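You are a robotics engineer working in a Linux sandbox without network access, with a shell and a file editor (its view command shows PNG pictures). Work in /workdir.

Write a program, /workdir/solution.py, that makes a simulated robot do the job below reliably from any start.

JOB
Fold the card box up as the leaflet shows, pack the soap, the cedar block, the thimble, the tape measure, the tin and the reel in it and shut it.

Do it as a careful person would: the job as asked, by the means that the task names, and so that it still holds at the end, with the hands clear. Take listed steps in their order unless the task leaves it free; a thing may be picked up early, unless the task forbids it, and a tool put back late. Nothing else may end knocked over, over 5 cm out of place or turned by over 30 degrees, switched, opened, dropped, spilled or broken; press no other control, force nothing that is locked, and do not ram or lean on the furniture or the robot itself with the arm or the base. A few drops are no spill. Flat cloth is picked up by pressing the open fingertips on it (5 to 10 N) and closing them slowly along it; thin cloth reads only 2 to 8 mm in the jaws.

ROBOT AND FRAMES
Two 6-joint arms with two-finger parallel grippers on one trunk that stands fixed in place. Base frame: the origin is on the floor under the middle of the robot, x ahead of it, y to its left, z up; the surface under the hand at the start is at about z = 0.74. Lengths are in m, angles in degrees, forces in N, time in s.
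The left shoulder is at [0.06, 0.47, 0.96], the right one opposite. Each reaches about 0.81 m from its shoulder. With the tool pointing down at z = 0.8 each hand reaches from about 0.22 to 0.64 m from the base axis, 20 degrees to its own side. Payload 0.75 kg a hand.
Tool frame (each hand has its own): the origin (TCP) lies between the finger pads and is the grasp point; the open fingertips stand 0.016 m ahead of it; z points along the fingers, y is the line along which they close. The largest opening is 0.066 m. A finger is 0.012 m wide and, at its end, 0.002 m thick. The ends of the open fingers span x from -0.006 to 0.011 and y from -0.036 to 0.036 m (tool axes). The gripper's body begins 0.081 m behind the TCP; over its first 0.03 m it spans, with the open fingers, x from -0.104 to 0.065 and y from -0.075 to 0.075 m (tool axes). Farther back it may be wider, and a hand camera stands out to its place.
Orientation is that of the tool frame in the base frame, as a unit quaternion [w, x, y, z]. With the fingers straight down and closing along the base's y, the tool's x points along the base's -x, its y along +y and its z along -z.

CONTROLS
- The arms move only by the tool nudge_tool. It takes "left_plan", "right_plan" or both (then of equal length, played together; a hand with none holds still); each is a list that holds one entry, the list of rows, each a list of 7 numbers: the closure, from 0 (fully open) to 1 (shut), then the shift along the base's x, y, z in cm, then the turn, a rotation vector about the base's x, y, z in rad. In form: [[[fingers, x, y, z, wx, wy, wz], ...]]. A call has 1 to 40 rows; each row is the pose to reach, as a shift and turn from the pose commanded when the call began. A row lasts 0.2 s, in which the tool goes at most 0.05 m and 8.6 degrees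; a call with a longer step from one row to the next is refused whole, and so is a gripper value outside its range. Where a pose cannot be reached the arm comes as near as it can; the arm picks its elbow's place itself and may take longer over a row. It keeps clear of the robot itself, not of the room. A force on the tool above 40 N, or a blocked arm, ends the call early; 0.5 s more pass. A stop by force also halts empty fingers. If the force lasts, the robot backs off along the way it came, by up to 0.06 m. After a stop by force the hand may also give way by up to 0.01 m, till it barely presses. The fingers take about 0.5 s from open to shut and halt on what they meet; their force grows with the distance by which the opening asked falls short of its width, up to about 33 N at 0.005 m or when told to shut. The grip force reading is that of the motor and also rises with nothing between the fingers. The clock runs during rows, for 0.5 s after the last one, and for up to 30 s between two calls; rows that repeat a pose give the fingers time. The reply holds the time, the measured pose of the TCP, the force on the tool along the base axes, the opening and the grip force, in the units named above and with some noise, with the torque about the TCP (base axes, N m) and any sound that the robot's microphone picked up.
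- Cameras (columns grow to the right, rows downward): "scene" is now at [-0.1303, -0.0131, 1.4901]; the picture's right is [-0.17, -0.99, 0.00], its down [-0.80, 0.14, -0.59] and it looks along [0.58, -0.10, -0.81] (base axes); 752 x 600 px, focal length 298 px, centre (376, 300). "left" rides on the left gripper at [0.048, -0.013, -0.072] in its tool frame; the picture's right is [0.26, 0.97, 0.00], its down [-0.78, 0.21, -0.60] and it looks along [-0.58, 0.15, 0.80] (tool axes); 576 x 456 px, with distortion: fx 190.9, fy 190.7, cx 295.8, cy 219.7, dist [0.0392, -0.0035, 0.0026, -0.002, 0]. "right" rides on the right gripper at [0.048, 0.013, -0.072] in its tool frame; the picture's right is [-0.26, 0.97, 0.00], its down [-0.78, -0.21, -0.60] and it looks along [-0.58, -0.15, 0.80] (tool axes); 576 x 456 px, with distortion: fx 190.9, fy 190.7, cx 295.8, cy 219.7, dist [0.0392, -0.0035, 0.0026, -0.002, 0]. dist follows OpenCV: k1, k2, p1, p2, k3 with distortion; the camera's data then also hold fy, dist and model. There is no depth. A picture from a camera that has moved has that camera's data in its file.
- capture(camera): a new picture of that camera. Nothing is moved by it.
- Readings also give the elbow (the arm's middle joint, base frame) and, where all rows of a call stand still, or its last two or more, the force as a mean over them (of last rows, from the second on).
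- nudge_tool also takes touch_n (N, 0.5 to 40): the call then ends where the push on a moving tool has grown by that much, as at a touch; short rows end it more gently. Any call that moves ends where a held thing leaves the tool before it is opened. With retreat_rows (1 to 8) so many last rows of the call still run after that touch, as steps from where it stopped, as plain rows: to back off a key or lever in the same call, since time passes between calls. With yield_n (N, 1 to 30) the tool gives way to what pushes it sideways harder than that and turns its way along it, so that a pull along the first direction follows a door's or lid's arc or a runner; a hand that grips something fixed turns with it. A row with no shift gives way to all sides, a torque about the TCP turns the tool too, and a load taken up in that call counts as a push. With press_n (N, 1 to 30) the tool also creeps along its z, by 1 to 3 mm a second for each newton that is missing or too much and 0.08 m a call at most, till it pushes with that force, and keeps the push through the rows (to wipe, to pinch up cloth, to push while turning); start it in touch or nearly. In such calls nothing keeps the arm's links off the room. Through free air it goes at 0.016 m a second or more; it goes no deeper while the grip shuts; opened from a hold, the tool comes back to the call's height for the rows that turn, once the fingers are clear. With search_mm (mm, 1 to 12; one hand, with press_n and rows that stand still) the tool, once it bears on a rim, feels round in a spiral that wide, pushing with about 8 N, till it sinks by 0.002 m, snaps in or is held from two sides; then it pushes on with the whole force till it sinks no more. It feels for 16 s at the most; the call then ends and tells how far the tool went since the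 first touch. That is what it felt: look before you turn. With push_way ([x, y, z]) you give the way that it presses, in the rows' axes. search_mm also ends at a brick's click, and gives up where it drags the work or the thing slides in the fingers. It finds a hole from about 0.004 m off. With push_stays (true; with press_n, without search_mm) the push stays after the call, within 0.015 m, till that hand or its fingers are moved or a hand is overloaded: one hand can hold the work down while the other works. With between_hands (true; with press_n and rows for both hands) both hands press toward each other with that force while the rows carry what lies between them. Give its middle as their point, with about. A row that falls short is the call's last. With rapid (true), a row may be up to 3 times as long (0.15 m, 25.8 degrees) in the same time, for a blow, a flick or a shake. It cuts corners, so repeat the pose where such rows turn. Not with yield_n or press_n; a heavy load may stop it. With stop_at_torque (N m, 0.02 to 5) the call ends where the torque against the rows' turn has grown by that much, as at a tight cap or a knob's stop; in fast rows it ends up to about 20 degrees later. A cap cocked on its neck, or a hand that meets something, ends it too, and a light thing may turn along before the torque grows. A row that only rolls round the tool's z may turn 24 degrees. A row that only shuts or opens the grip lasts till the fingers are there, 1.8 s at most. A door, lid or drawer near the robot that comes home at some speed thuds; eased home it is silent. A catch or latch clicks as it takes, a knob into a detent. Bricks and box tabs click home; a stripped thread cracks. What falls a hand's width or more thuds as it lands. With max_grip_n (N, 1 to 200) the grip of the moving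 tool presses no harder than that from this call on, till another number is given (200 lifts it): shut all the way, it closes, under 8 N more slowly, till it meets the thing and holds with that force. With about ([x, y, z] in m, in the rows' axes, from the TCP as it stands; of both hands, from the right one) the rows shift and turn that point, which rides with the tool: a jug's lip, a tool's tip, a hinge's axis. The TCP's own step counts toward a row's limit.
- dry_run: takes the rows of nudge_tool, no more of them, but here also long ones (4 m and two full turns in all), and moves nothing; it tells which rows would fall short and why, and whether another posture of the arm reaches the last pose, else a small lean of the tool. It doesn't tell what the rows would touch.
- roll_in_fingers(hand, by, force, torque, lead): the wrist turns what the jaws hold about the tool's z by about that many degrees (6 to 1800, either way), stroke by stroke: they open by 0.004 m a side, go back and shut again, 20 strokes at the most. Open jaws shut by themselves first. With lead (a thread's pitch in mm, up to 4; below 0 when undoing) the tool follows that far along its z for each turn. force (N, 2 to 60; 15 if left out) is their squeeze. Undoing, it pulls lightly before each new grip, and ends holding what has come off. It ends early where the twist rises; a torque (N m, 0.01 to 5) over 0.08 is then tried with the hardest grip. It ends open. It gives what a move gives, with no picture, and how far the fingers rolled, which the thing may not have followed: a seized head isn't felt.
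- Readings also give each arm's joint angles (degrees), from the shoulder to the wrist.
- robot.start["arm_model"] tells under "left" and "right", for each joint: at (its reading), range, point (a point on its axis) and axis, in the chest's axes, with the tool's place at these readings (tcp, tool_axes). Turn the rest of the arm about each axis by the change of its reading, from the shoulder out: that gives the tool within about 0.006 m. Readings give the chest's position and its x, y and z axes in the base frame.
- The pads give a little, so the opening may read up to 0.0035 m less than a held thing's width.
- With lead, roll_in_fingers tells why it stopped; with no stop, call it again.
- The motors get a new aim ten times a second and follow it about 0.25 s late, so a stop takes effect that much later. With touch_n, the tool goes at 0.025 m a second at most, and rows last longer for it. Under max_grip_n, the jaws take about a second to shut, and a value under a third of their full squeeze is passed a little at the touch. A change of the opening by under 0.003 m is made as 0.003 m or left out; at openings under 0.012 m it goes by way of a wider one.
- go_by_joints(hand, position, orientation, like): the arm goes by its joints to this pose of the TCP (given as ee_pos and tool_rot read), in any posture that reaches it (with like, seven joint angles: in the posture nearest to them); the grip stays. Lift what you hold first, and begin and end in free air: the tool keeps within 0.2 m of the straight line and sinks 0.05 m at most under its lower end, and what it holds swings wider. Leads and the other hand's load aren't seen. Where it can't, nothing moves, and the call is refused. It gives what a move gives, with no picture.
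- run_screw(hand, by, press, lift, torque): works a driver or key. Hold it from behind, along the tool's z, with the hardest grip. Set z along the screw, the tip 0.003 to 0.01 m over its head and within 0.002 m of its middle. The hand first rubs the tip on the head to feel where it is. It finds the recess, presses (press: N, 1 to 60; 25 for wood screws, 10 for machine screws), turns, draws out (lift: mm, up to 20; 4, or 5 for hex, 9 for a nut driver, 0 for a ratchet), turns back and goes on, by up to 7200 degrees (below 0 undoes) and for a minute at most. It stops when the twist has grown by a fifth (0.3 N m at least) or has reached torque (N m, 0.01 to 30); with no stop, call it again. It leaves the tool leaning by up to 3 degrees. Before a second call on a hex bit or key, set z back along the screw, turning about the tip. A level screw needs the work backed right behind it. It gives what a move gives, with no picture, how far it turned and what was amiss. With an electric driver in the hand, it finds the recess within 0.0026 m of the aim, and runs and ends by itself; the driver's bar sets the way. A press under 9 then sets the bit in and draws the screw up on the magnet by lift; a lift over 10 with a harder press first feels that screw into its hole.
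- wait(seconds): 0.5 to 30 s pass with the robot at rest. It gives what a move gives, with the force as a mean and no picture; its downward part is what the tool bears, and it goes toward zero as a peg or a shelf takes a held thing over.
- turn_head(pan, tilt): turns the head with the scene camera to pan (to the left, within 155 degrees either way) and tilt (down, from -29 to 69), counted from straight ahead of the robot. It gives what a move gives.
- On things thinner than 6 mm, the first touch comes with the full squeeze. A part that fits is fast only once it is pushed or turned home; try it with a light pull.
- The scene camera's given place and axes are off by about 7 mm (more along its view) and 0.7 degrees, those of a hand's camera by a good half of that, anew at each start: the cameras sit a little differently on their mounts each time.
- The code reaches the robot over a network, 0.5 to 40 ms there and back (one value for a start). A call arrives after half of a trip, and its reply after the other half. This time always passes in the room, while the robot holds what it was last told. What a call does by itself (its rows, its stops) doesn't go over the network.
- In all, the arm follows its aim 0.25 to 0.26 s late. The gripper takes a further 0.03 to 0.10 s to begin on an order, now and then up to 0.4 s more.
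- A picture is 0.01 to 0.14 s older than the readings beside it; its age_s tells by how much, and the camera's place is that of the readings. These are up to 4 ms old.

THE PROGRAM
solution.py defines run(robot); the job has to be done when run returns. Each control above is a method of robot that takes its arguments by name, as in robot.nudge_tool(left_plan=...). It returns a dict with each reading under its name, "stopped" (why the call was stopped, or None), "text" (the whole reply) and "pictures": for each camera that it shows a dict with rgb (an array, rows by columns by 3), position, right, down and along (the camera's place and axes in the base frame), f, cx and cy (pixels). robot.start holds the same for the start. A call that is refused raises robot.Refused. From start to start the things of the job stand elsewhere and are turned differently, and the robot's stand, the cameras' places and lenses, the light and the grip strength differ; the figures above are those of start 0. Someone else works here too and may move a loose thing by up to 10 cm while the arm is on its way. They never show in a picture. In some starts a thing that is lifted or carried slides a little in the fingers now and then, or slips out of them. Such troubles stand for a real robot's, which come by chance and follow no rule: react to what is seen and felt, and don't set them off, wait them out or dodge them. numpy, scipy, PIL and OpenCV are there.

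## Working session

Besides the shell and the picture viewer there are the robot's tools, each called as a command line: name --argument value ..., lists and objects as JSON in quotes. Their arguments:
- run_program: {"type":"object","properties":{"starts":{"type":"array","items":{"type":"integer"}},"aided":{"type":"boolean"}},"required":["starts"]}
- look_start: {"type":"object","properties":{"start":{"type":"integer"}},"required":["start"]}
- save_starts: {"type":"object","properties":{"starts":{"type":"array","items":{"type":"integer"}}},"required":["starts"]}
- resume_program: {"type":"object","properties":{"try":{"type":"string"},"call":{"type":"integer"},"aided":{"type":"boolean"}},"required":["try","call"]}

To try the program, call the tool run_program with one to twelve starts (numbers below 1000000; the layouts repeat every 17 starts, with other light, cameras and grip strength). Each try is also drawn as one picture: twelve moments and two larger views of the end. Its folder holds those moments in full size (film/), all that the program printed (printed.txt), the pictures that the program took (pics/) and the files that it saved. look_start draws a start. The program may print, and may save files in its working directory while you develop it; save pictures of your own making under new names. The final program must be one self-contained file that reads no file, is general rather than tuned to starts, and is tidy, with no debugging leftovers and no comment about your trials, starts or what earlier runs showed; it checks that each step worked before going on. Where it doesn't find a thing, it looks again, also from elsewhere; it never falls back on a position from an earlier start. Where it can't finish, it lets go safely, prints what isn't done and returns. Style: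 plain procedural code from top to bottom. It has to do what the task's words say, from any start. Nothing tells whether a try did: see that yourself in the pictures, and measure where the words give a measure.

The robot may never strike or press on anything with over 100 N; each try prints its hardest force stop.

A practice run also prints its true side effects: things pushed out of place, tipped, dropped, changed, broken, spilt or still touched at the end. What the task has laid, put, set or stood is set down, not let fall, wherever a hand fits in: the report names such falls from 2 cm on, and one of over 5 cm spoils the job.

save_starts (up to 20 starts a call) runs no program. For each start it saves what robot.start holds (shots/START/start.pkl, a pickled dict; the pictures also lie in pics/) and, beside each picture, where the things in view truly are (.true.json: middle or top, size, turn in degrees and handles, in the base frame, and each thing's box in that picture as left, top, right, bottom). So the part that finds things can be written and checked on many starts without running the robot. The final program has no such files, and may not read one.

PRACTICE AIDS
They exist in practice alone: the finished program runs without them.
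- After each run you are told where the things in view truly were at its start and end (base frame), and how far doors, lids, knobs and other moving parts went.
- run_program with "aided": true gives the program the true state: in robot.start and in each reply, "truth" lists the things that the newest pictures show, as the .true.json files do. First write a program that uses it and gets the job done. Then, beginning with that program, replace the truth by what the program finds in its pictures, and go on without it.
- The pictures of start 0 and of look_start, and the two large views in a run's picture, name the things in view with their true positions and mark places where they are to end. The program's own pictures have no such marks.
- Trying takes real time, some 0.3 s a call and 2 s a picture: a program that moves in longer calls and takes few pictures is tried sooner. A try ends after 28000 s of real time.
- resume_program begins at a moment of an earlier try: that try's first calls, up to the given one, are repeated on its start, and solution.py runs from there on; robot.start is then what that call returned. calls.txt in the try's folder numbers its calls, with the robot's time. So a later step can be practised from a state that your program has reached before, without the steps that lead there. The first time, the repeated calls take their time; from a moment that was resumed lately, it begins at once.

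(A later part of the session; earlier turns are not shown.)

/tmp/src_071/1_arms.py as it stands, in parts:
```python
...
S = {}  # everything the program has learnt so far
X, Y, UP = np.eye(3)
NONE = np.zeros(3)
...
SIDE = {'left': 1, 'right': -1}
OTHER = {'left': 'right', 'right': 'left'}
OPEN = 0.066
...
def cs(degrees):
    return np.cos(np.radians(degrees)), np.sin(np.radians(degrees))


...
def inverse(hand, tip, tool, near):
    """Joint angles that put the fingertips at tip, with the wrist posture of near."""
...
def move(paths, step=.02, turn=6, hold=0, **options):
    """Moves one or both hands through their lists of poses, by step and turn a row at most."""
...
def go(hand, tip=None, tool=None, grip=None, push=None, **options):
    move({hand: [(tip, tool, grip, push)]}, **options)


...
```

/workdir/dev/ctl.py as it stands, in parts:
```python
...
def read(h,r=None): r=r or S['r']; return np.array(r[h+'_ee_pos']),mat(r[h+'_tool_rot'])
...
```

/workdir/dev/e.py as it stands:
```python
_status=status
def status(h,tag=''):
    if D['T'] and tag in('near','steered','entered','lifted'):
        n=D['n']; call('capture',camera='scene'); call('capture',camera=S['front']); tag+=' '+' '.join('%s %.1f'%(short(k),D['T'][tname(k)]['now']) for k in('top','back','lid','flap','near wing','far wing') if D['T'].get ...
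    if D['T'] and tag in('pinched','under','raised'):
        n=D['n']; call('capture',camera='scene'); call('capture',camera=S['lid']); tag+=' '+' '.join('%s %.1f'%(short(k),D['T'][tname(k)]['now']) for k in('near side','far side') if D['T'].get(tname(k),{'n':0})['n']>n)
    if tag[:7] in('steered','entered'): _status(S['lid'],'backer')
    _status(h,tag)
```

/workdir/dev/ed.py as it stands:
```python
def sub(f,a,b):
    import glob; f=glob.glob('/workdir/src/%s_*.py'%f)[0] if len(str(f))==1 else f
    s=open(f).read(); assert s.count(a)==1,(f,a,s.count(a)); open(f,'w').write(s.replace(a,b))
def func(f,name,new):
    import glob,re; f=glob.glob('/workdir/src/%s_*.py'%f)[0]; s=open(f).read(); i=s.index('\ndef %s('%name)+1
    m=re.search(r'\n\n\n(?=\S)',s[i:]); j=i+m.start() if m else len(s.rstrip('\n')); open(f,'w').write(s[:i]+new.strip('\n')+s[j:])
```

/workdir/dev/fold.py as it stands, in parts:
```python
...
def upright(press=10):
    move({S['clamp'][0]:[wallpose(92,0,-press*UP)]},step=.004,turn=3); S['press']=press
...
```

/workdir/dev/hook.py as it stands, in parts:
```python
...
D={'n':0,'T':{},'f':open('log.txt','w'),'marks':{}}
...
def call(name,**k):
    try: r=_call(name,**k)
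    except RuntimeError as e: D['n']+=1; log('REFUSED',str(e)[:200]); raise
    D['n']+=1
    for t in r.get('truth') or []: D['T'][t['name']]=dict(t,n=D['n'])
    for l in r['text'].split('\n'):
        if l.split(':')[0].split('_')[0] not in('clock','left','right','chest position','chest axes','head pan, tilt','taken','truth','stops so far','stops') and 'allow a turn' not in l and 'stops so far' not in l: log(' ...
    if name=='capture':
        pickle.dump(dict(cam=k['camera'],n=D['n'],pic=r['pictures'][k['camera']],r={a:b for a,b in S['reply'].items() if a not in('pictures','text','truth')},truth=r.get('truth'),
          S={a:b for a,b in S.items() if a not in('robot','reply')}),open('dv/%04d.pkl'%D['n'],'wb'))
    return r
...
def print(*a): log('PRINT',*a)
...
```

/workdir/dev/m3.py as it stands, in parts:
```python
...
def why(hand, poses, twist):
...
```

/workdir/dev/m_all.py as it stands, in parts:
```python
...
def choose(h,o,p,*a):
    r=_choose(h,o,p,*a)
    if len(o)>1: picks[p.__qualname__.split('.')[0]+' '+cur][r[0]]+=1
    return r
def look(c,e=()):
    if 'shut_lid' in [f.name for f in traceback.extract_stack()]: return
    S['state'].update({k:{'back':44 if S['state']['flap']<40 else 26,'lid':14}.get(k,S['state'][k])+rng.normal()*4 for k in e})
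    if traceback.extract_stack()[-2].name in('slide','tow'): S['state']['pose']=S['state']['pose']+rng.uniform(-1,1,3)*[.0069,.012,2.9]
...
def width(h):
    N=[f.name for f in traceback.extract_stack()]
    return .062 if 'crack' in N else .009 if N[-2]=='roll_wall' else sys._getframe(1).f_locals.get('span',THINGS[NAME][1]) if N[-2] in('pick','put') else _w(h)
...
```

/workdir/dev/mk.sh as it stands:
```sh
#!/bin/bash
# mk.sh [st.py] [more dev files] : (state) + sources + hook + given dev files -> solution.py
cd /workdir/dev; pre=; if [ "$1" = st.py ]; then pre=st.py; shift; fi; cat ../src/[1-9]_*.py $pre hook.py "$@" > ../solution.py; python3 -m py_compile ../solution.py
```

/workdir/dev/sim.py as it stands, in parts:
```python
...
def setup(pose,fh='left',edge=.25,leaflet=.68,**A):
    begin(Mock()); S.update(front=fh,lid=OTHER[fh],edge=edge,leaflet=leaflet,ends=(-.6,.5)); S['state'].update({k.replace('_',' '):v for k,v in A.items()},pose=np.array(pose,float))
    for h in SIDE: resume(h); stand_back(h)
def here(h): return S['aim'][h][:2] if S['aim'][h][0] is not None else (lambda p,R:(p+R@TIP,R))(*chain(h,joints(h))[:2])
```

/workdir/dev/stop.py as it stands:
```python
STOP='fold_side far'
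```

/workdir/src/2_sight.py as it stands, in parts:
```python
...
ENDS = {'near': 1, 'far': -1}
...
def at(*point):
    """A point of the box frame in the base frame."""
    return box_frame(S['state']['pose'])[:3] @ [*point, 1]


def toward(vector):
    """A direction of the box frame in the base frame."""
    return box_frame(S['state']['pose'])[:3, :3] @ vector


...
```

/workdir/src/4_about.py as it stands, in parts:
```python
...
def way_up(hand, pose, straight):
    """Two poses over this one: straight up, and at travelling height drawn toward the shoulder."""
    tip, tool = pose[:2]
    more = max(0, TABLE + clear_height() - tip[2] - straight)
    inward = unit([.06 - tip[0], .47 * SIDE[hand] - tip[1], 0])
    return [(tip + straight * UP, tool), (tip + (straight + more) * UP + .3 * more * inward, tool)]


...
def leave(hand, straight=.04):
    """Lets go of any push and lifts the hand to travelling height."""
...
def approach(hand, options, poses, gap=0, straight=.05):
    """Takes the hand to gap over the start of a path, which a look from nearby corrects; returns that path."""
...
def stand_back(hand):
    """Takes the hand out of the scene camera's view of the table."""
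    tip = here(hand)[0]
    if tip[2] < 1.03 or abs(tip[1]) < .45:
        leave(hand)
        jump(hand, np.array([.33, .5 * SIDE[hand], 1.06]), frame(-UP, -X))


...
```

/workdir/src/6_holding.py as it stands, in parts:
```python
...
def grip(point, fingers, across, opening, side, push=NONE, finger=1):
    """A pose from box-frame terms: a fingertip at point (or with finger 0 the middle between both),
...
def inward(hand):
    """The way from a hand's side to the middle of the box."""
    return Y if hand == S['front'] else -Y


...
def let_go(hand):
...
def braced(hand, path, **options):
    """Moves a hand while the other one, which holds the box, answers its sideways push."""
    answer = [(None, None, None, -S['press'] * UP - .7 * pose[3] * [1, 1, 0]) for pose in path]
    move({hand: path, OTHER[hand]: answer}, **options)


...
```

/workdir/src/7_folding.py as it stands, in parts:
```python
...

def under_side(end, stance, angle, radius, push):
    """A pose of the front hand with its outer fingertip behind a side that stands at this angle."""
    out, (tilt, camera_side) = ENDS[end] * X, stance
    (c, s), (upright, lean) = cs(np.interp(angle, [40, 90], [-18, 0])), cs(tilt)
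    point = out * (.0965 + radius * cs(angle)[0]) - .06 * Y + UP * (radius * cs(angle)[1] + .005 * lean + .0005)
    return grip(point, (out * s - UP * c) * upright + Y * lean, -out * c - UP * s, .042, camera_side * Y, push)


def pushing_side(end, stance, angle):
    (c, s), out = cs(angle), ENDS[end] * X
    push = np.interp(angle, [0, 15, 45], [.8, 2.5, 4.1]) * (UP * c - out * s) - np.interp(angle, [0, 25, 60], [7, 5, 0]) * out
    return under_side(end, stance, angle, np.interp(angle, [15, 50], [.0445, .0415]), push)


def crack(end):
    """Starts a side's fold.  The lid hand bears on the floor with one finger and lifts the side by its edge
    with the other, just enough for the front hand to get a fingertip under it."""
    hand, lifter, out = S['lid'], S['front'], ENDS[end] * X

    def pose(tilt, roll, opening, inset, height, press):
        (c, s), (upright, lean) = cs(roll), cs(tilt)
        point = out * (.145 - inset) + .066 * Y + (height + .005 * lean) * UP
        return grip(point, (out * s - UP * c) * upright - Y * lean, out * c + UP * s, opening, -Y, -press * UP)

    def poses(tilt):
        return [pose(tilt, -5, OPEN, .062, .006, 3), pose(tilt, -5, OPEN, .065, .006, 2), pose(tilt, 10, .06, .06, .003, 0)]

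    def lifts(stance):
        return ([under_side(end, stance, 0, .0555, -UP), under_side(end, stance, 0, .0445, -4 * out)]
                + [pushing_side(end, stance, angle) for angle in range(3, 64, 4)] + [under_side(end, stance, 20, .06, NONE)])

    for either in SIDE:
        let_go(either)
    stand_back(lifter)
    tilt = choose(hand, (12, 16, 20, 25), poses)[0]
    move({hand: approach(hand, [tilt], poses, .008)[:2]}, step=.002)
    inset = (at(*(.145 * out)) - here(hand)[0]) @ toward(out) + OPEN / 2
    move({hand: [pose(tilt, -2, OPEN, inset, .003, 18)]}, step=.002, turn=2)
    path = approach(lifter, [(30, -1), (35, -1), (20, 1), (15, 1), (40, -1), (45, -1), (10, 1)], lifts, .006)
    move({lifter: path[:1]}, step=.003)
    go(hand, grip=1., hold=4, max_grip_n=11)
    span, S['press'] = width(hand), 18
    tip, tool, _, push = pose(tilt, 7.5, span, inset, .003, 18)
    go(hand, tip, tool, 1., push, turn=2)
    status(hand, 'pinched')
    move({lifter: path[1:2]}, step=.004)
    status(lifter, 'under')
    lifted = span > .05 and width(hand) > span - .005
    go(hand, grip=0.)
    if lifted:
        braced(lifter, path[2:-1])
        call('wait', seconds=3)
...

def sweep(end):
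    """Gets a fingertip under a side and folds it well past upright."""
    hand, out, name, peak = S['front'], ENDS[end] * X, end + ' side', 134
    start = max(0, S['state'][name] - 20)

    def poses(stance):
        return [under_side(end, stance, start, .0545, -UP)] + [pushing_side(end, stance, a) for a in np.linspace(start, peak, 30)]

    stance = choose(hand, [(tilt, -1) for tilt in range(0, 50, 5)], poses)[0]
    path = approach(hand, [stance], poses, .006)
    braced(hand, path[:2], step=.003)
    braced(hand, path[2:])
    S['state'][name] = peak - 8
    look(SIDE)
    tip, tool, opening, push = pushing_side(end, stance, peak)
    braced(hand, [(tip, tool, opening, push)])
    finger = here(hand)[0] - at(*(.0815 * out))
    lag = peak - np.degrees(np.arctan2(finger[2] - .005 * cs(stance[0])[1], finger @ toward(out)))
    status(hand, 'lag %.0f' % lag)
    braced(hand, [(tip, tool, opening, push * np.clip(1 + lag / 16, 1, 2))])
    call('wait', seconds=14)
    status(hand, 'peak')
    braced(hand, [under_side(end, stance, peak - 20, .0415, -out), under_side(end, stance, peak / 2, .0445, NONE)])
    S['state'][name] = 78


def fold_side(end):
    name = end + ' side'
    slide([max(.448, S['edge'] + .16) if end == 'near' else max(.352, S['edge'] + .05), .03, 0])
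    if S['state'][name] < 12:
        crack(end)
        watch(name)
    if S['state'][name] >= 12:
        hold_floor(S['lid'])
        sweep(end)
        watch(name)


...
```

View /workdir/dev/v.png

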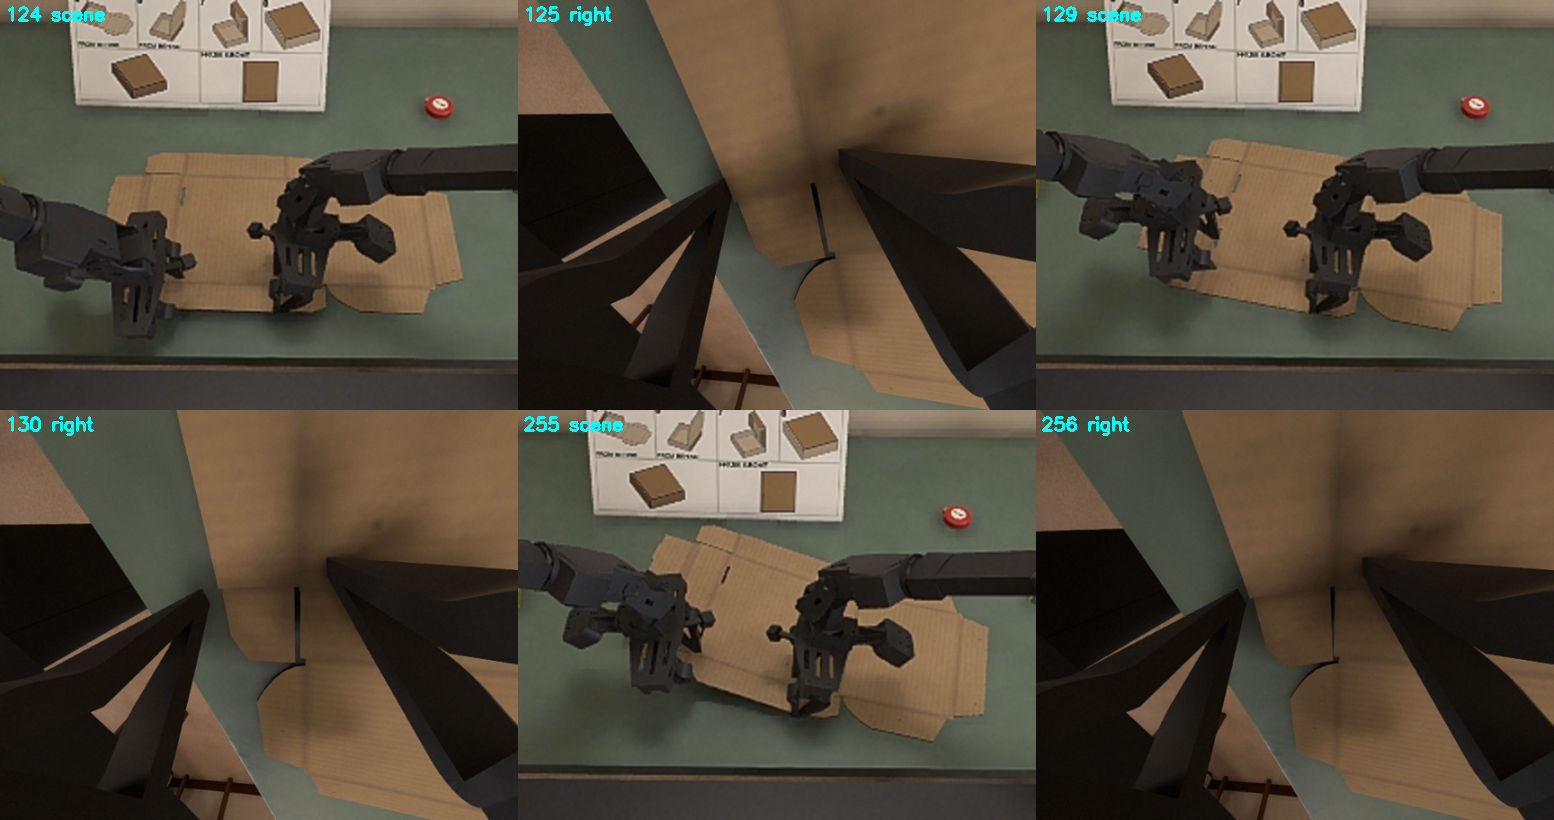

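```bash
cd /workdir; cat > /tmp/e1.py <<'EOF'
exec(open('dev/ed.py').read())
func(7,'under_side','''def pinching(hand, end, tilt, roll, opening, inset, height, press):
    """A pose astride a side: the inner fingertip on the floor, inset from the flat side's edge, the outer one at that edge."""
    (c, s), (upright, lean), out, way = cs(roll), cs(tilt), ENDS[end] * X, inward(hand)
    point = out * (.145 - inset) - .066 * way + (height + .005 * lean) * UP
    return grip(point, (out * s - UP * c) * upright + way * lean, out * c + UP * s, opening, way, -press * UP)
''')
func(7,'pushing_side','''def straddle(hand, end, roll):
    """Sets a hand astride a side and presses the floor down; returns the hand's tilt and inset."""
    def poses(tilt):
        return [pinching(hand, end, tilt, *terms)
                for terms in ((-5, OPEN, .062, .006, 3), (-5, OPEN, .065, .006, 2), (roll, .056, .06, .003, 0))]

    tilt = choose(hand, (15, 18, 21, 25), poses)[0]
    move({hand: approach(hand, [tilt], poses, .008)[:2]}, step=.002)
    inset = (at(*(.145 * ENDS[end] * X)) - here(hand)[0]) @ toward(ENDS[end] * X) + OPEN / 2
    move({hand: [pinching(hand, end, tilt, -2, OPEN, inset, .003, 18)]}, step=.002, turn=2)
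    return tilt, inset
''')
func(7,'crack','''def crack(end):
    """Starts a side's fold.  One hand pinches the side's bare edge and lifts it a little,
    so that the other hand gets a deeper hold, with which it bends the side up."""
    first, second = S['lid'], S['front']

    def rolled(hand, roll, span):
        tilt, inset = stances[hand]
        tip, tool, _, push = pinching(hand, end, tilt, roll, span, inset, .003, 18)
        return tip, tool, 1., push

    for hand in SIDE:
        let_go(hand)
    stand_back(second)
    stances = {first: straddle(first, end, 10), second: straddle(second, end, 28)}
    go(first, grip=1., hold=4, max_grip_n=11)
    move({first: [rolled(first, 7.5, width(first))]}, turn=2)
    status(first, 'pinched')
    go(second, grip=1., hold=4, max_grip_n=11)
    status(second, 'under')
    span, lifted = width(second), min(map(width, SIDE)) > .053
    go(first, grip=0.)
    if lifted:
        move({second: [rolled(second, roll, span - .006 * (roll / 26)**2) for roll in range(2, 27, 3)]}, turn=3)
        call('wait', seconds=3)
        status(second, 'raised')
        S['state'][end + ' side'] = 25
    go(second, grip=0.)
    for hand in (second, first):
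        leave(hand, .07)
''')
func(7,'sweep','''def sweep(end):
    """Gets a fingertip under a side and folds it well past upright."""
    hand, out, name, peak = S['front'], ENDS[end] * X, end + ' side', 134
    start = max(0, S['state'][name] - 18)

    def under(tilt, angle, radius, push):
        (c, s), (upright, lean) = cs(np.interp(angle, [40, 90], [-18, 0])), cs(tilt)
        point = out * (.0965 + radius * cs(angle)[0]) - .04 * Y + UP * (radius * cs(angle)[1] + .005 * lean + .0005)
        return grip(point, (out * s - UP * c) * upright + Y * lean, -out * c - UP * s, .03, -Y, push)

    def pushing(tilt, angle):
        (c, s), shove = cs(angle), np.interp(angle, [0, 25, 60], [4, 4, 0])
        push = np.interp(angle, [0, 15, 45], [.8, 2.5, 4.1]) * (UP * c - out * s) - shove * out
        return under(tilt, angle, np.interp(angle, [15, 50], [.0445, .0415]), push)

    def poses(tilt):
        return [under(tilt, start, .0565, NONE)] + [pushing(tilt, angle) for angle in np.linspace(start, peak, 30)]

    tilt = choose(hand, range(0, 50, 5), poses)[0]
    path = approach(hand, [tilt], poses, .006)
    braced(hand, path[:2], step=.003)
    braced(hand, path[2:])
    S['state'][name] = peak - 8
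    look(SIDE)
    tip, tool, opening, push = pushing(tilt, peak)
    braced(hand, [(tip, tool, opening, push)])
    finger = here(hand)[0] - at(*(.0815 * out))
    lag = peak - np.degrees(np.arctan2(finger[2] - .005 * cs(tilt)[1], finger @ toward(out)))
    status(hand, 'lag %.0f' % lag)
    braced(hand, [(tip, tool, opening, push * np.clip(1 + lag / 16, 1, 2))])
    call('wait', seconds=14)
    status(hand, 'peak')
    braced(hand, [under(tilt, peak - 20, .0415, -out), under(tilt, peak / 2, .0445, NONE)])
    S['state'][name] = 78
''')
s=open('src/7_folding.py').read()
s=s.replace("S['edge'] + .05), .03, 0])","S['edge'] + .05), .04, 0])")
open('src/7_folding.py','w').write(s)
EOF
python3 /tmp/e1.py; python3 dev/m_all.py 6 2>&1 | cut -c1-250 | grep -vE " ok |^tow|ear|wing|pin|flap|lid|front"; python3 dev/m_all.py 7 2>&1 | cut -c1-250 | grep -E "^[0-9]|strad|sweep" | grep -v " ok "
```

```text
0 far the left hand finds no way to reach its work ['fold_side', 'crack', 'straddle', 'choose', 'choose'] [ 0.351  0.043 -2.191] 0.24300000000000005 0.6420000000000003
1 far the left hand finds no way to reach its work ['fold_side', 'crack', 'straddle', 'choose', 'choose'] [0.35  0.035 2.211] 0.24900000000000005 0.6690000000000005
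4 far the left hand finds no way to reach its work ['fold_side', 'crack', 'straddle', 'choose', 'choose'] [ 0.353  0.04  -2.219] 0.23700000000000004 0.6780000000000004
8 far the left hand finds no way to reach its work ['fold_side', 'crack', 'straddle', 'choose', 'choose'] [0.357 0.045 2.814] 0.2760000000000001 0.7110000000000005
10 far the left hand finds no way to reach its work ['fold_side', 'crack', 'straddle', 'choose', 'choose'] [0.355 0.034 0.64 ] 0.24000000000000005 0.6630000000000005
14 far the left hand finds no way to reach its work ['fold_side', 'crack', 'straddle', 'choose', 'choose'] [0.346 0.04  1.724] 0.22500000000000003 0.6090000000000004
straddle far {15: 26, 18: 2}
sweep far {20: 2, 30: 3, 25: 6}
roll_wall roll {40: 11}
clamp tow {35: 11}
0 far the left hand finds no way to reach its work ['fold_side', 'crack', 'straddle', 'choose', 'choose'] [0.356 0.043 2.836] 0.24300000000000005 0.6420000000000003
2 far the left hand finds no way to reach its work ['fold_side', 'crack', 'straddle', 'choose', 'choose'] [ 0.352  0.049 -0.904] 0.23400000000000004 0.6750000000000005
4 far the left hand finds no way to reach its work ['fold_side', 'crack', 'straddle', 'choose', 'choose'] [ 0.346  0.042 -1.937] 0.23700000000000004 0.6780000000000004
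5 far the left hand finds no way to reach its work ['fold_side', 'crack', 'straddle', 'choose', 'choose'] [0.347 0.043 1.725] 0.22500000000000003 0.6270000000000004
11 far the right hand finds no way to reach its work ['fold_side', 'crack', 'straddle', 'choose', 'choose'] [0.348 0.051 2.24 ] 0.2730000000000001 0.7170000000000005
12 far the left hand finds no way to reach its work ['fold_side', 'crack', 'straddle', 'choose', 'choose'] [0.351 0.048 1.482] 0.2910000000000001 0.7170000000000005
straddle near {15: 34}
sweep near {0: 13, 5: 3, 45: 1}
straddle far {15: 28}
sweep far {30: 4, 25: 5, 20: 1, 40: 1}
```

```bash
cd /workdir; cat > dev/m4.py <<'EOF'
__name__='x'
exec(open('/workdir/dev/m3.py').read())
for end,x,edge in (('near',.448,.21),('far',.352,.21),('far',.374,.324)):
  for y in (.06,.04,.02):
    setup([x,y,0],'left',edge,edge+.40)
    for hand in SIDE:
      o=[]
      for tilt in (5,10,15,20,25):
        path=[pinching(hand,end,tilt,*t) for t in ((-5, OPEN, .062, .006, 3), (12, OPEN, .065, .006, 2), (26, .056, .06, .003, 0))]
        P=way_up(hand,path[0],.05)[::-1]+path+way_up(hand,path[-1],.04)[:1]
        q=inverse(hand,*path[-1][:2],np.zeros(6))
        o.append(why(hand,P,0)+'(%d,%d,%d)'%tuple(np.degrees(q[3:])) if q is not None else 'none')
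      print(end,x,y,hand,o)
EOF
python3 dev/m4.py
```

```text
near 0.448 0.06 left ['ok(21,70,121)', 'ok(26,66,117)', 'ok(31,63,112)', 'ok(36,59,107)', 'ok(42,57,101)']
near 0.448 0.06 right ['ok(23,85,136)', 'ok(26,77,132)', 'ok(30,71,128)', 'ok(35,66,124)', 'ok(41,61,119)']
near 0.448 0.04 left ['ok(22,72,123)', 'ok(26,68,119)', 'ok(31,64,115)', 'ok(36,60,110)', 'ok(43,57,104)']
near 0.448 0.04 right ['ok(22,81,133)', 'ok(26,75,130)', 'ok(31,69,126)', 'ok(36,64,121)', 'ok(41,60,115)']
near 0.448 0.02 left ['ok(22,74,126)', 'ok(26,69,122)', 'ok(31,65,118)', 'ok(36,61,113)', 'ok(42,58,107)']
near 0.448 0.02 right ['ok(22,78,130)', 'ok(26,73,127)', 'ok(31,67,123)', 'ok(36,63,118)', 'ok(42,59,112)']
far 0.352 0.06 left ['ok(-33,27,162)', 'ok(-31,20,159)', 'ok(-24,13,151)', 'sing@4(-3,6,128)', 'sing@4(66,5,57)']
far 0.352 0.06 right ['straight@0(-26,44,159)', 'lim1@1(-24,36,158)', 'ok(-21,28,155)', 'ok(-16,21,150)', 'ok(-6,14,138)']
far 0.352 0.04 left ['ok(-32,29,162)', 'ok(-29,22,159)', 'ok(-24,15,153)', 'sing@4(-9,8,136)', 'sing@4(43,5,82)']
far 0.352 0.04 right ['lim1@1(-27,41,160)', 'ok(-25,33,158)', 'ok(-22,25,155)', 'ok(-16,18,149)', 'sing@4(-2,12,134)']
far 0.352 0.02 left ['ok(-30,32,162)', 'ok(-28,25,159)', 'ok(-24,17,154)', 'sing@4(-13,11,141)', 'sing@4(23,6,103)']
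far 0.352 0.02 right ['ok(-28,38,161)', 'ok(-26,30,159)', 'ok(-23,23,155)', 'ok(-16,16,147)', 'sing@4(2,9,128)']
far 0.374 0.06 left ['ok(-30,28,157)', 'ok(-26,21,152)', 'ok(-17,14,143)', 'sing@4(3,9,120)', 'sing@4(51,7,71)']
far 0.374 0.06 right ['reach@0(-24,46,156)', 'reach@0(-21,38,154)', 'lim1@1(-18,30,150)', 'lim1@2(-12,23,144)', 'ok(-1,17,132)']
far 0.374 0.04 left ['ok(-29,31,157)', 'ok(-25,24,153)', 'ok(-18,17,145)', 'sing@4(-2,11,128)', 'sing@4(36,7,87)']
far 0.374 0.04 right ['reach@0(-25,42,156)', 'lim1@1(-22,35,154)', 'lim1@2(-18,27,150)', 'ok(-11,20,142)', 'ok(1,14,128)']
far 0.374 0.02 left ['ok(-28,33,157)', 'ok(-25,26,154)', 'ok(-19,19,147)', 'ok(-6,13,133)', 'sing@4(23,8,102)']
far 0.374 0.02 right ['lim1@1(-26,39,157)', 'lim1@2(-23,32,154)', 'ok(-19,24,149)', 'ok(-10,18,140)', 'sing@4(6,12,122)']
```

```bash
cd /workdir; cat > /tmp/e1.py <<'EOF'
exec(open('dev/ed.py').read())
sub(7,"first, second = S['lid'], S['front']","first, second = S['front'], S['lid']")
sub(7,"(15, 18, 21, 25)","(15, 18, 12, 21, 25)")
sub(7,"start, .0565, NONE","start, .0545, NONE")
sub(7,"max(.448, S['edge'] + .16)","max(.452, S['edge'] + .16)")
sub(7,"straddle(second, end, 28)","straddle(second, end, 26)")
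EOF
python3 /tmp/e1.py; for s in 6 7 8; do python3 dev/m_all.py $s 2>&1 | cut -c1-250 | grep -E "^[0-9]|strad|sweep" | grep -v " ok "; done; sed -i "s/call('capture',camera=S\['lid'\]); tag+=/call('capture',camera=S['front']); tag+=/; s/tag in('pinched','under','raised')/tag in('raised',)/" dev/e.py; dev/mk.sh e.py stop.py
```

```text
3 soap not packed [] [ 0.405 -0.002 -1.903] 0.25200000000000006 0.6540000000000004
straddle near {15: 34}
sweep near {0: 17}
straddle far {15: 32, 18: 1, 21: 1}
sweep far {25: 4, 20: 6, 30: 3, 15: 2, 35: 2}
2 front a joint of the right arm is at its end ['fold_front', 'move', 'command'] [ 0.412  0.013 -2.606] 0.23400000000000004 0.6750000000000005
straddle near {15: 34}
sweep near {0: 17}
straddle far {15: 32, 21: 1, 18: 1}
sweep far {20: 5, 25: 6, 30: 3, 15: 3}
straddle near {15: 34}
sweep near {0: 17}
straddle far {15: 32, 18: 1, 21: 1}
sweep far {20: 5, 25: 7, 15: 3, 35: 1, 30: 1}
```

run_program --starts '[13,6]' --aided true

```text
start 13: the program ran to its end; ended at 616 s after 410 calls; force stops 0; side effects: none; picture: runs/083_start13/film.png
truly, at the start (base frame, m): card box middle [0.447, 0.075, 0.741], turned 166.0 degrees; soap middle [0.505, 0.413, 0.75], turned 101.0 degrees; card box inside top [0.446, 0.073, 0.743], turned 166.0 degrees; cedar block middle [0.357, -0.328, 0.749], turned -131.0 degrees; thimble middle [0.526, -0.262, 0.751], turned -92.0 degrees; tape measure middle [0.698, -0.305, 0.748], turned 48.0 degrees; tin middle [0.289, 0.393, 0.749], turned 140.0 degrees; reel middle [0.643, 0.093, 0.752], turned 53.0 degrees; card box lid middle [0.397, -0.125, 0.741], turned to 0.0 degrees (shut 90.0, open 0.0); card box lid flap middle [0.374, -0.219, 0.741], turned to 0.0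 degrees (shut 90.0, open 0.0); card box right lid wing middle [0.289, -0.102, 0.741], turned to 0.0 degrees (shut 90.0, open 0.0); card box right front ear middle [0.356, 0.208, 0.741], turned to -0.0 degrees (shut 90.0, open 0.0); card box left lid wing middle [0.503, -0.155, 0.741], turned to 0.0 degrees (shut 90.0, open 0.0); card box back wall middle [0.421, -0.028, 0.741], turned to -0.0 degrees (shut 90.0, open 0.0); card box wall top middle [0.479, 0.204, 0.741], turned to -0.0 degrees (shut 90.0, open 0.0); card box front wall middle [0.472, 0.177, 0.741], turned to -0.0 degrees (shut 90.0, open 0.0)
truly, at the end (base frame, m): card box middle [0.345, 0.045, 0.742], turned 179.0 degrees; soap middle [0.505, 0.413, 0.75], turned 101.0 degrees; card box inside top [0.345, 0.043, 0.743], turned 179.0 degrees; cedar block middle [0.358, -0.397, 0.749], turned 179.0 degrees; thimble middle [0.523, -0.397, 0.751], turned -93.0 degrees; tape measure middle [0.698, -0.305, 0.748], turned 48.0 degrees; tin middle [0.289, 0.393, 0.749], turned 140.0 degrees; reel middle [0.664, 0.037, 0.752], turned 49.0 degrees; card box lid flap middle [0.338, -0.258, 0.742], turned to 0.0 degrees (shut 90.0, open 0.0); drum head middle [0.368, -0.755, 0.749], turned -90.0 degrees; drum shell middle [0.565, -0.72, 0.802], turned -90.0 degrees
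truly, parts that move: card box lid turns from 90 (shut) to 0 (open) degrees: 0 at the start, -0.1 to 0 on the way, 0 at the end; card box lid flap turns from 90 (shut) to 0 (open) degrees: 0 at the start, 0 to 0 on the way, 0 at the end; card box right lid wing turns from 90 (shut) to 0 (open) degrees: 0 at the start, 0 to 0.1 on the way, 0.1 at the end; card box right front ear turns from 90 (shut) to 0 (open) degrees: -0 at the start, -4.9 to -0 on the way, -0.8 at the end; card box left lid wing turns from 90 (shut) to 0 (open) degrees: 0 at the start, 0 to 0.1 on the way, 0 at the end; card box back wall turns from 90 (shut) to 0 (open) degrees: -0 at the start, -0 to 0.1 on the way, -0 at the end; card box wall top turns from 90 (shut) to 0 (open) degrees: -0 at the start, -0 to 0.2 on the way, 0.2 at the end; card box front wall turns from 90 (shut) to 0 (open) degrees: -0 at the start, -0 to 0.1 on the way, 0 at the end

start 6: the program ran to its end; ended at 675 s after 443 calls; force stops 0; side effects: none; picture: runs/083_start6/film.png
truly, at the start (base frame, m): card box middle [0.452, -0.073, 0.741], turned 12.0 degrees; soap middle [0.428, 0.318, 0.75], turned 37.0 degrees; card box inside top [0.452, -0.071, 0.743], turned 12.0 degrees; cedar block middle [0.617, -0.493, 0.749], turned -94.0 degrees; thimble middle [0.487, -0.321, 0.751], turned 158.0 degrees; tape measure middle [0.703, -0.363, 0.748], turned 53.0 degrees; tin middle [0.392, 0.415, 0.749], turned 146.0 degrees; reel middle [0.343, 0.308, 0.752], turned -77.0 degrees; card box left lid wing middle [0.301, 0.109, 0.741], turned to 0.0 degrees (shut 90.0, open 0.0); card box lid middle [0.41, 0.129, 0.741], turned to 0.0 degrees (shut 90.0, open 0.0); card box left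 back ear middle [0.313, 0.005, 0.741], turned to 0.0 degrees (shut 90.0, open 0.0); card box lid flap middle [0.391, 0.223, 0.741], turned to 0.0 degrees (shut 90.0, open 0.0); card box back wall middle [0.431, 0.03, 0.741], turned to -0.0 degrees (shut 90.0, open 0.0); card box left side middle [0.334, -0.098, 0.741], turned to 0.0 degrees (shut 90.0, open 0.0); card box left front ear middle [0.356, -0.203, 0.741], turned to -0.0 degrees (shut 90.0, open 0.0); card box right lid wing middle [0.518, 0.154, 0.741], turned to 0.0 degrees (shut 90.0, open 0.0)
truly, at the end (base frame, m): card box middle [0.354, -0.044, 0.742], turned 5.0 degrees; soap middle [0.476, 0.403, 0.75], turned 0.0 degrees; card box inside top [0.354, -0.042, 0.743], turned 5.0 degrees; cedar block middle [0.617, -0.493, 0.749], turned -94.0 degrees; thimble middle [0.483, -0.398, 0.751], turned 158.0 degrees; tape measure middle [0.703, -0.363, 0.748], turned 53.0 degrees; tin middle [0.392, 0.415, 0.749], turned 146.0 degrees; reel middle [0.569, 0.403, 0.752], turned -87.0 degrees; card box lid flap middle [0.328, 0.257, 0.742], turned to 0.0 degrees (shut 90.0, open 0.0); card box inner wall middle [0.368, -0.204, 0.742], turned to -0.0 degrees (shut 90.0, open 0.0)
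truly, parts that move: card box left lid wing turns from 90 (shut) to 0 (open) degrees: 0 at the start, 0 to 0 on the way, 0 at the end; card box lid turns from 90 (shut) to 0 (open) degrees: 0 at the start, -0.1 to 0 on the way, 0 at the end; card box left back ear turns from 90 (shut) to 0 (open) degrees: 0 at the start, -3.9 to 0 on the way, -1 at the end; card box lid flap turns from 90 (shut) to 0 (open) degrees: 0 at the start, 0 to 0 on the way, 0 at the end; card box back wall turns from 90 (shut) to 0 (open) degrees: -0 at the start, -0 to 0.1 on the way, -0 at the end; card box left side turns from 90 (shut) to 0 (open) degrees: 0 at the start, 0 to 136.4 on the way, 80.5 at the end; card box left front ear turns from 90 (shut) to 0 (open) degrees: -0 at the start, -3.9 to -0 on the way, -0.9 at the end; card box right lid wing turns from 90 (shut) to 0 (open) degrees: 0 at the start, 0 to 0.1 on the way, 0 at the end
```

```bash
cd /workdir; for s in 6 13; do echo == $s; awk '/MARK clear_table/{f=1} f' runs/083_start$s/log.txt | grep -v "chose pin\||[ ]*$" | cut -c1-170 | head -36; done
```

```text
== 6
88 116s MARK clear_table
116 144s    chose straddle 15
116 144s    chose straddle 15
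123 153s    chose straddle 15
123 153s    chose straddle 15
134 172s    pinched r tip [119.  -66.6   6.8] err [ 9.4 -0.6 -0.9] F [ 9. -5. 22.] w 0.0513 f 9.3
135 178s    under l tip [114.4  66.4   1.9] err [-1.8  0.4 -1.3] F [ 1.  1. 17.] w 0.0582 f 9.5
137 181s    ! left hand out of reach, approached as far as the arm can: row 1 (row 1: the arm can't take that pose from this posture; short by 0
138 182s PRINT fold side near: a hand fell short of its way
150 202s look r 0.92 0.455 0.041 -2.7 err -7 4 0.3 | nS 1(0)
150 202s    chose straddle 15
150 202s    chose straddle 15
157 211s    chose straddle 15
157 211s    chose straddle 15
168 229s    pinched r tip [115.9 -68.7   7. ] err [ 2.3 -2.7 -1.2] F [ 5. -2. 19.] w 0.0593 f 8.8
169 235s    under l tip [113.9  65.6   2. ] err [-1.3 -0.4 -1.2] F [ 1. -1. 15.] w 0.0596 f 8.9
174 244s    raised nS 43.5 l tip [112.2  65.9  14.8] err [ 5.9 -0.1 -1.2] F [ 6.  1. 20.] w 0.0501 f 8.6
181 257s look r 0.90 0.461 0.043 -2.2 err -6 3 -0.2 | nS 17(21)
188 267s    chose sweep 0
188 267s    chose sweep 0
199 280s look lr 0.97 0.462 0.042 -2.2 err -6 2 -0.2 | nS 126(135)
200 281s    lag 0 r tip [ 54.7 -43.5  27.9] err [ 2.  -3.5 -2.4] F [ 8. -5.  3.] w 0.0311 f 2.8
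202 296s    peak r tip [ 52.7 -42.9  27.9] err [ 0.  -2.9 -2.5] F [ 6. -4.  3.] w 0.0308 f 2.8
208 302s look r 0.97 0.464 0.041 -2.4 err -6 1 -0.4 | nS 83(81)
208 302s MARK fold_side near
236 330s    chose straddle 15
236 330s    chose straddle 15
244 340s    chose straddle 15
244 340s    chose straddle 15
256 360s    pinched r tip [-104.6  -67.4    6. ] err [ 7.6 -1.4 -2.3] F [ 2.  0. 14.] w 0.0455 f 0.2
257 366s    under l tip [-115.5   71.5    2.3] err [-2.   5.5 -0.8] F [-4. -1. 13.] w 0.0552 f 10.1
265 381s look r 0.98 0.354 0.044 -2.7 err -4 1 0.3 | fS -0(0)
266 384s    chose straddle 15
266 384s    chose straddle 15
277 395s    chose straddle 15
277 395s    chose straddle 15
== 13
77 102s MARK clear_table
104 127s    chose straddle 15
104 127s    chose straddle 15
111 136s    chose straddle 15
111 136s    chose straddle 15
121 154s    pinched l tip [115.4 -67.3   7.4] err [ 1.1 -1.3 -0.7] F [ 4. -4. 18.] w 0.0581 f 8.5
122 161s    under r tip [113.7  67.6   2.2] err [-2.8  1.6 -0.9] F [ 1.  2. 16.] w 0.0585 f 8.3
127 168s    raised nS 45.0 r tip [109.7  67.3  15.2] err [ 2.5  1.3 -0.6] F [ 6.  4. 21.] w 0.053 f 8.4
134 181s look l 0.88 0.456 0.042 -1.3 err 7 -3 -0.3 | nS 18(21)
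141 191s    chose sweep 0
141 191s    chose sweep 0
151 203s look lr 0.93 0.458 0.043 -1.7 err 8 -3 0.3 | nS 126(135)
152 204s    lag -0 l tip [ 52.  -42.9  30.1] err [-0.6 -2.9 -0.2] F [ 7. -6.  3.] w 0.0308 f 2.0
154 219s    peak l tip [ 50.8 -42.9  29.6] err [-1.9 -2.9 -0.8] F [ 6. -3.  4.] w 0.0308 f 1.8
160 225s look l 0.89 0.459 0.042 -1.7 err 8 -3 0.3 | nS 80(81)
160 225s MARK fold_side near
185 252s    chose straddle 15
185 252s    chose straddle 15
194 262s    chose straddle 15
194 262s    chose straddle 15
207 282s    pinched l tip [-108.5  -66.     6.9] err [ 4.5  0.  -1.4] F [-1.  2. 14.] w 0.0445 f 0.1
208 288s    under r tip [-114.    68.4    2.8] err [ 0.5  2.4 -0.4] F [-3. -3. 13.] w 0.0589 f 8.4
216 303s look l 0.93 0.355 0.041 -1.8 err 8 -4 0.2 | fS 2(1)
217 306s    chose straddle 15
217 306s    chose straddle 15
224 315s    chose straddle 15
224 315s    chose straddle 15
234 332s    pinched l tip [-111.4  -67.5    8.1] err [ 1.3 -1.5 -0.2] F [-4.  3. 12.] w 0.0608 f 8.1
235 338s    under r tip [-112.2   69.     2.9] err [ 3.3  3.  -0.3] F [-1. -0. 16.] w 0.0589 f 8.7
243 353s look l 0.93 0.348 0.038 1.0 err 8 -4 -0.0 | fS -1(0)
244 356s    chose straddle 15
244 356s    chose straddle 15
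252 366s    chose straddle 15
252 366s    chose straddle 15
262 382s    pinched l tip [-110.9  -68.4    7.6] err [-3.1 -2.4 -0.2] F [-8.  6.  9.] w 0.0519 f 7.8
263 389s    under r tip [-110.    66.8    2.9] err [ 3.9  0.8 -0.3] F [-1. -1. 12.] w 0.0616 f 8.4
```

```bash
cd /workdir; for s in 6 13; do echo == $s; awk '/MARK fold_side near/{f=1} f' runs/083_start$s/log.txt | grep -E "pinched|under|raised|!|PRINT|MARK|lag|fS" | cut -c1-150; done; grep -E "reel|PRINT" runs/083_start13/log.txt | head -8| cut -c1-170; grep -E "pinched" runs/081_start*/log.txt | cut -c6-150 | head -30
```

```text
== 6
208 302s MARK fold_side near
256 360s    pinched r tip [-104.6  -67.4    6. ] err [ 7.6 -1.4 -2.3] F [ 2.  0. 14.] w 0.0455 f 0.2
257 366s    under l tip [-115.5   71.5    2.3] err [-2.   5.5 -0.8] F [-4. -1. 13.] w 0.0552 f 10.1
265 381s look r 0.98 0.354 0.044 -2.7 err -4 1 0.3 | fS -0(0)
290 414s    pinched r tip [-103.9  -68.2    5.3] err [ 3.7 -2.2 -2.3] F [-3.  1. 11.] w 0.0324 f 0.1
291 421s    under l tip [-113.7   70.     2.4] err [ 1.3  4.  -0.8] F [-1. -1. 12.] w 0.0584 f 9.4
299 437s look r 0.89 0.349 0.044 -1.2 err -4 4 -0.2 | fS -0(1)
320 468s    pinched r tip [-110.6  -67.4    7.6] err [ 1.9 -1.4 -0.8] F [-7.  5. 11.] w 0.061 f 9.0
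321 474s    under l tip [-110.3   66.8    2.4] err [ 5.7  0.8 -0.7] F [-2. -2. 13.] w 0.0589 f 9.9
322 476s    ! right hand out of reach, approached as far as the arm can: row 1 (row 1: the arm can't take that pose from this posture; short by 
323 476s PRINT fold side far: a hand fell short of its way
335 497s look r 0.89 0.341 0.042 0.5 err -4 4 -0.5 | fS -1(0)
375 548s    pinched r tip [-105.9  -66.6    6.3] err [ 7.  -0.6 -1.9] F [-0.  3. 13.] w 0.0474 f 0.2
376 555s    under l tip [-115.3   71.2    2.4] err [ 0.2  5.2 -0.7] F [-1. -0. 11.] w 0.0559 f 9.1
384 569s look r 0.96 0.350 0.042 -1.3 err -4 2 -0.3 | fS -0(0)
404 599s    pinched r tip [-108.5  -67.1    6.8] err [ 4.1 -1.1 -1.5] F [-3.  3. 12.] w 0.0538 f 0.0
405 605s    under l tip [-114.7   70.5    2.6] err [ 0.5  4.5 -0.6] F [-0.  1. 13.] w 0.0584 f 8.6
413 621s look r 0.97 0.350 0.043 -3.0 err -4 1 0.0 | fS -1(0)
432 650s    pinched r tip [-105.   -66.5    6.3] err [ 6.9 -0.5 -2. ] F [ 0.  1. 14.] w 0.0495 f 0.1
433 656s    under l tip [-115.8   70.6    2.5] err [-1.3  4.6 -0.6] F [-3. -1. 12.] w 0.0561 f 9.9
441 671s look r 0.97 0.349 0.046 -5.1 err -5 2 -0.1 | fS -1(0)
441 671s PRINT Not done: "fold side far" and the steps after it.  Packed: nothing.
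== 13
160 225s MARK fold_side near
207 282s    pinched l tip [-108.5  -66.     6.9] err [ 4.5  0.  -1.4] F [-1.  2. 14.] w 0.0445 f 0.1
208 288s    under r tip [-114.    68.4    2.8] err [ 0.5  2.4 -0.4] F [-3. -3. 13.] w 0.0589 f 8.4
216 303s look l 0.93 0.355 0.041 -1.8 err 8 -4 0.2 | fS 2(1)
234 332s    pinched l tip [-111.4  -67.5    8.1] err [ 1.3 -1.5 -0.2] F [-4.  3. 12.] w 0.0608 f 8.1
235 338s    under r tip [-112.2   69.     2.9] err [ 3.3  3.  -0.3] F [-1. -0. 16.] w 0.0589 f 8.7
243 353s look l 0.93 0.348 0.038 1.0 err 8 -4 -0.0 | fS -1(0)
262 382s    pinched l tip [-110.9  -68.4    7.6] err [-3.1 -2.4 -0.2] F [-8.  6.  9.] w 0.0519 f 7.8
263 389s    under r tip [-110.    66.8    2.9] err [ 3.9  0.8 -0.3] F [-1. -1. 12.] w 0.0616 f 8.4
271 404s look l 0.94 0.340 0.034 4.5 err 9 -3 -0.5 | fS -2(0)
314 460s    pinched l tip [-112.   -67.4    8. ] err [ 1.  -1.4 -0.3] F [-5.  4. 12.] w 0.0605 f 8.6
315 466s    under r tip [-111.6   68.5    2.7] err [ 3.9  2.5 -0.4] F [-2. -3. 14.] w 0.0597 f 8.9
323 480s look l 0.99 0.343 0.033 5.0 err 9 -6 0.0 | fS -1(0)
372 541s    pinched l tip [-103.9  -67.5    6.7] err [ 9.2 -1.5 -1.6] F [ 4. -2. 17.] w 0.0433 f 1.8
373 547s    under r tip [-115.5   69.5    2.7] err [ 0.7  3.5 -0.4] F [-0.  1. 14.] w 0.0581 f 8.9
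381 562s look l 0.95 0.351 0.038 0.8 err 9 -4 -0.2 | fS -0(0)
399 591s    pinched l tip [-108.4  -68.     7.6] err [ 2.8 -2.  -0.7] F [-2.  2. 12.] w 0.0534 f 0.0
400 598s    under r tip [-114.3   69.8    2.9] err [-0.8  3.8 -0.3] F [ 1.  1. 13.] w 0.0597 f 8.8
408 612s look l 0.98 0.352 0.038 -1.3 err 7 -7 -0.3 | fS 1(0)
408 612s PRINT Not done: "fold side far" and the steps after it.  Packed: nothing.
29 31s locate reel scene [   0.655    0.089 -177.884] err [12.3 -3.6]   
32 37s locate reel left [  0.656   0.086 156.763] err [13.3 -7.1]   
36 45s PRINT clear table: the reel is not in the fingers
46 59s locate reel scene [ 0.67   0.033 86.058] err [ 6.4 -4.2]   
77 102s locate reel scene [ 0.67   0.033 84.954] err [ 6.5 -4.3]   
408 612s PRINT Not done: "fold side far" and the steps after it.  Packed: nothing.
```

```bash
cd /workdir; sed -i "s/log('   !',l\[:130\])/log('   !',l[:420 if 'reach' in l else 130])/" dev/hook.py; cat > /tmp/e1.py <<'EOF'
exec(open('dev/ed.py').read())
sub(7,"go(first, grip=1., hold=4, max_grip_n=11)","status(first, 'pressed')\n    go(first, grip=1., hold=1, max_grip_n=11)\n    status(first, 'closed')")
sub(7,"go(second, grip=1., hold=4, max_grip_n=11)","go(second, grip=1., hold=1, max_grip_n=11)")
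EOF
python3 /tmp/e1.py; cat > dev/t.py <<'EOF'
_st2=status
def status(h,tag=''):
    if tag in('pressed','closed','pinched'): call('capture',camera=h)
    _st2(h,tag)
    if tag=='under':
        _st2(OTHER[h],'other'); D['k']=D.get('k',0)+1
_crack=crack
def crack(end):
    if D.get('k',0)>=3: raise SystemExit
    _crack(end)
EOF
python3 dev/rs.py 083_start6 'fold_side near'; dev/mk.sh st.py e.py t.py stop.py
```

```text
083_start6 208 ['calibrate', 'clear_table', 'fold_side near']
```

resume_program --try "083_start6" --call 208 --aided true

```text
start 6: the program ran to its end; ended at 529 s after 168 calls; force stops 0; side effects: care box front is still touched; care box lid is still touched; picture: runs/084_start6/film.png
truly, at the start (base frame, m): card box middle [0.452, -0.073, 0.741], turned 12.0 degrees; soap middle [0.428, 0.318, 0.75], turned 37.0 degrees; card box inside top [0.452, -0.071, 0.743], turned 12.0 degrees; cedar block middle [0.617, -0.493, 0.749], turned -94.0 degrees; thimble middle [0.487, -0.321, 0.751], turned 158.0 degrees; tape measure middle [0.703, -0.363, 0.748], turned 53.0 degrees; tin middle [0.392, 0.415, 0.749], turned 146.0 degrees; reel middle [0.343, 0.308, 0.752], turned -77.0 degrees; card box left lid wing middle [0.301, 0.109, 0.741], turned to 0.0 degrees (shut 90.0, open 0.0); card box lid middle [0.41, 0.129, 0.741], turned to 0.0 degrees (shut 90.0, open 0.0); card box left back ear middle [0.313, 0.005, 0.741], turned to 0.0 degrees (shut 90.0, open 0.0); card box lid flap middle [0.391, 0.223, 0.741], turned to 0.0 degrees (shut 90.0, open 0.0); card box back wall middle [0.431, 0.03, 0.741], turned to -0.0 degrees (shut 90.0, open 0.0); card box left side middle [0.334, -0.098, 0.741], turned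 to 0.0 degrees (shut 90.0, open 0.0); card box left front ear middle [0.356, -0.203, 0.741], turned to -0.0 degrees (shut 90.0, open 0.0); card box right lid wing middle [0.518, 0.154, 0.741], turned to 0.0 degrees (shut 90.0, open 0.0)
truly, at the end (base frame, m): card box middle [0.356, -0.034, 0.742], turned -3.0 degrees; soap middle [0.476, 0.403, 0.75], turned 0.0 degrees; card box inside top [0.356, -0.032, 0.743], turned -3.0 degrees; cedar block middle [0.617, -0.493, 0.749], turned -94.0 degrees; thimble middle [0.483, -0.398, 0.751], turned 158.0 degrees; tape measure middle [0.703, -0.363, 0.748], turned 53.0 degrees; tin middle [0.392, 0.415, 0.749], turned 146.0 degrees; card box front wall middle [0.351, -0.14, 0.741], turned to -0.0 degrees (shut 90.0, open 0.0); card box wall top middle [0.35, -0.167, 0.741], turned to 0.2 degrees (shut 90.0, open 0.0); card box lid middle [0.366, 0.172, 0.741], turned to 0.0 degrees (shut 90.0, open 0.0); card box inner wall middle [0.348, -0.194, 0.742], turned to -0.0 degrees (shut 90.0, open 0.0); card box back wall middle [0.361, 0.072, 0.741], turned to -0.0 degrees (shut 90.0, open 0.0); card box left front ear middle [0.25, -0.136, 0.765], turned to -0.9 degrees (shut 90.0, open 0.0); card box left lid wing middle [0.256, 0.18, 0.741], turned to 0.0 degrees (shut 90.0, open 0.0); card box right lid wing middle [0.476, 0.17, 0.742], turned to 0.1 degrees (shut 90.0, open 0.0); card box left back ear middle [0.26, 0.076, 0.765], turned to -1.0 degrees (shut 90.0, open 0.0)
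truly, parts that move: card box left lid wing turns from 90 (shut) to 0 (open) degrees: 0 at the start, 0 to 0 on the way, 0 at the end; card box lid turns from 90 (shut) to 0 (open) degrees: 0 at the start, 0 to 0 on the way, 0 at the end; card box left back ear turns from 90 (shut) to 0 (open) degrees: 0 at the start, -3.9 to 0 on the way, -1 at the end; card box lid flap turns from 90 (shut) to 0 (open) degrees: 0 at the start, 0 to 0 on the way, 0 at the end; card box back wall turns from 90 (shut) to 0 (open) degrees: -0 at the start, -0 to 0.1 on the way, -0 at the end; card box left side turns from 90 (shut) to 0 (open) degrees: 0 at the start, 0 to 136.4 on the way, 80.6 at the end; card box left front ear turns from 90 (shut) to 0 (open) degrees: -0 at the start, -3.9 to -0 on the way, -0.9 at the end; card box right lid wing turns from 90 (shut) to 0 (open) degrees: 0 at the start, 0 to 0.1 on the way, 0.1 at the end
```

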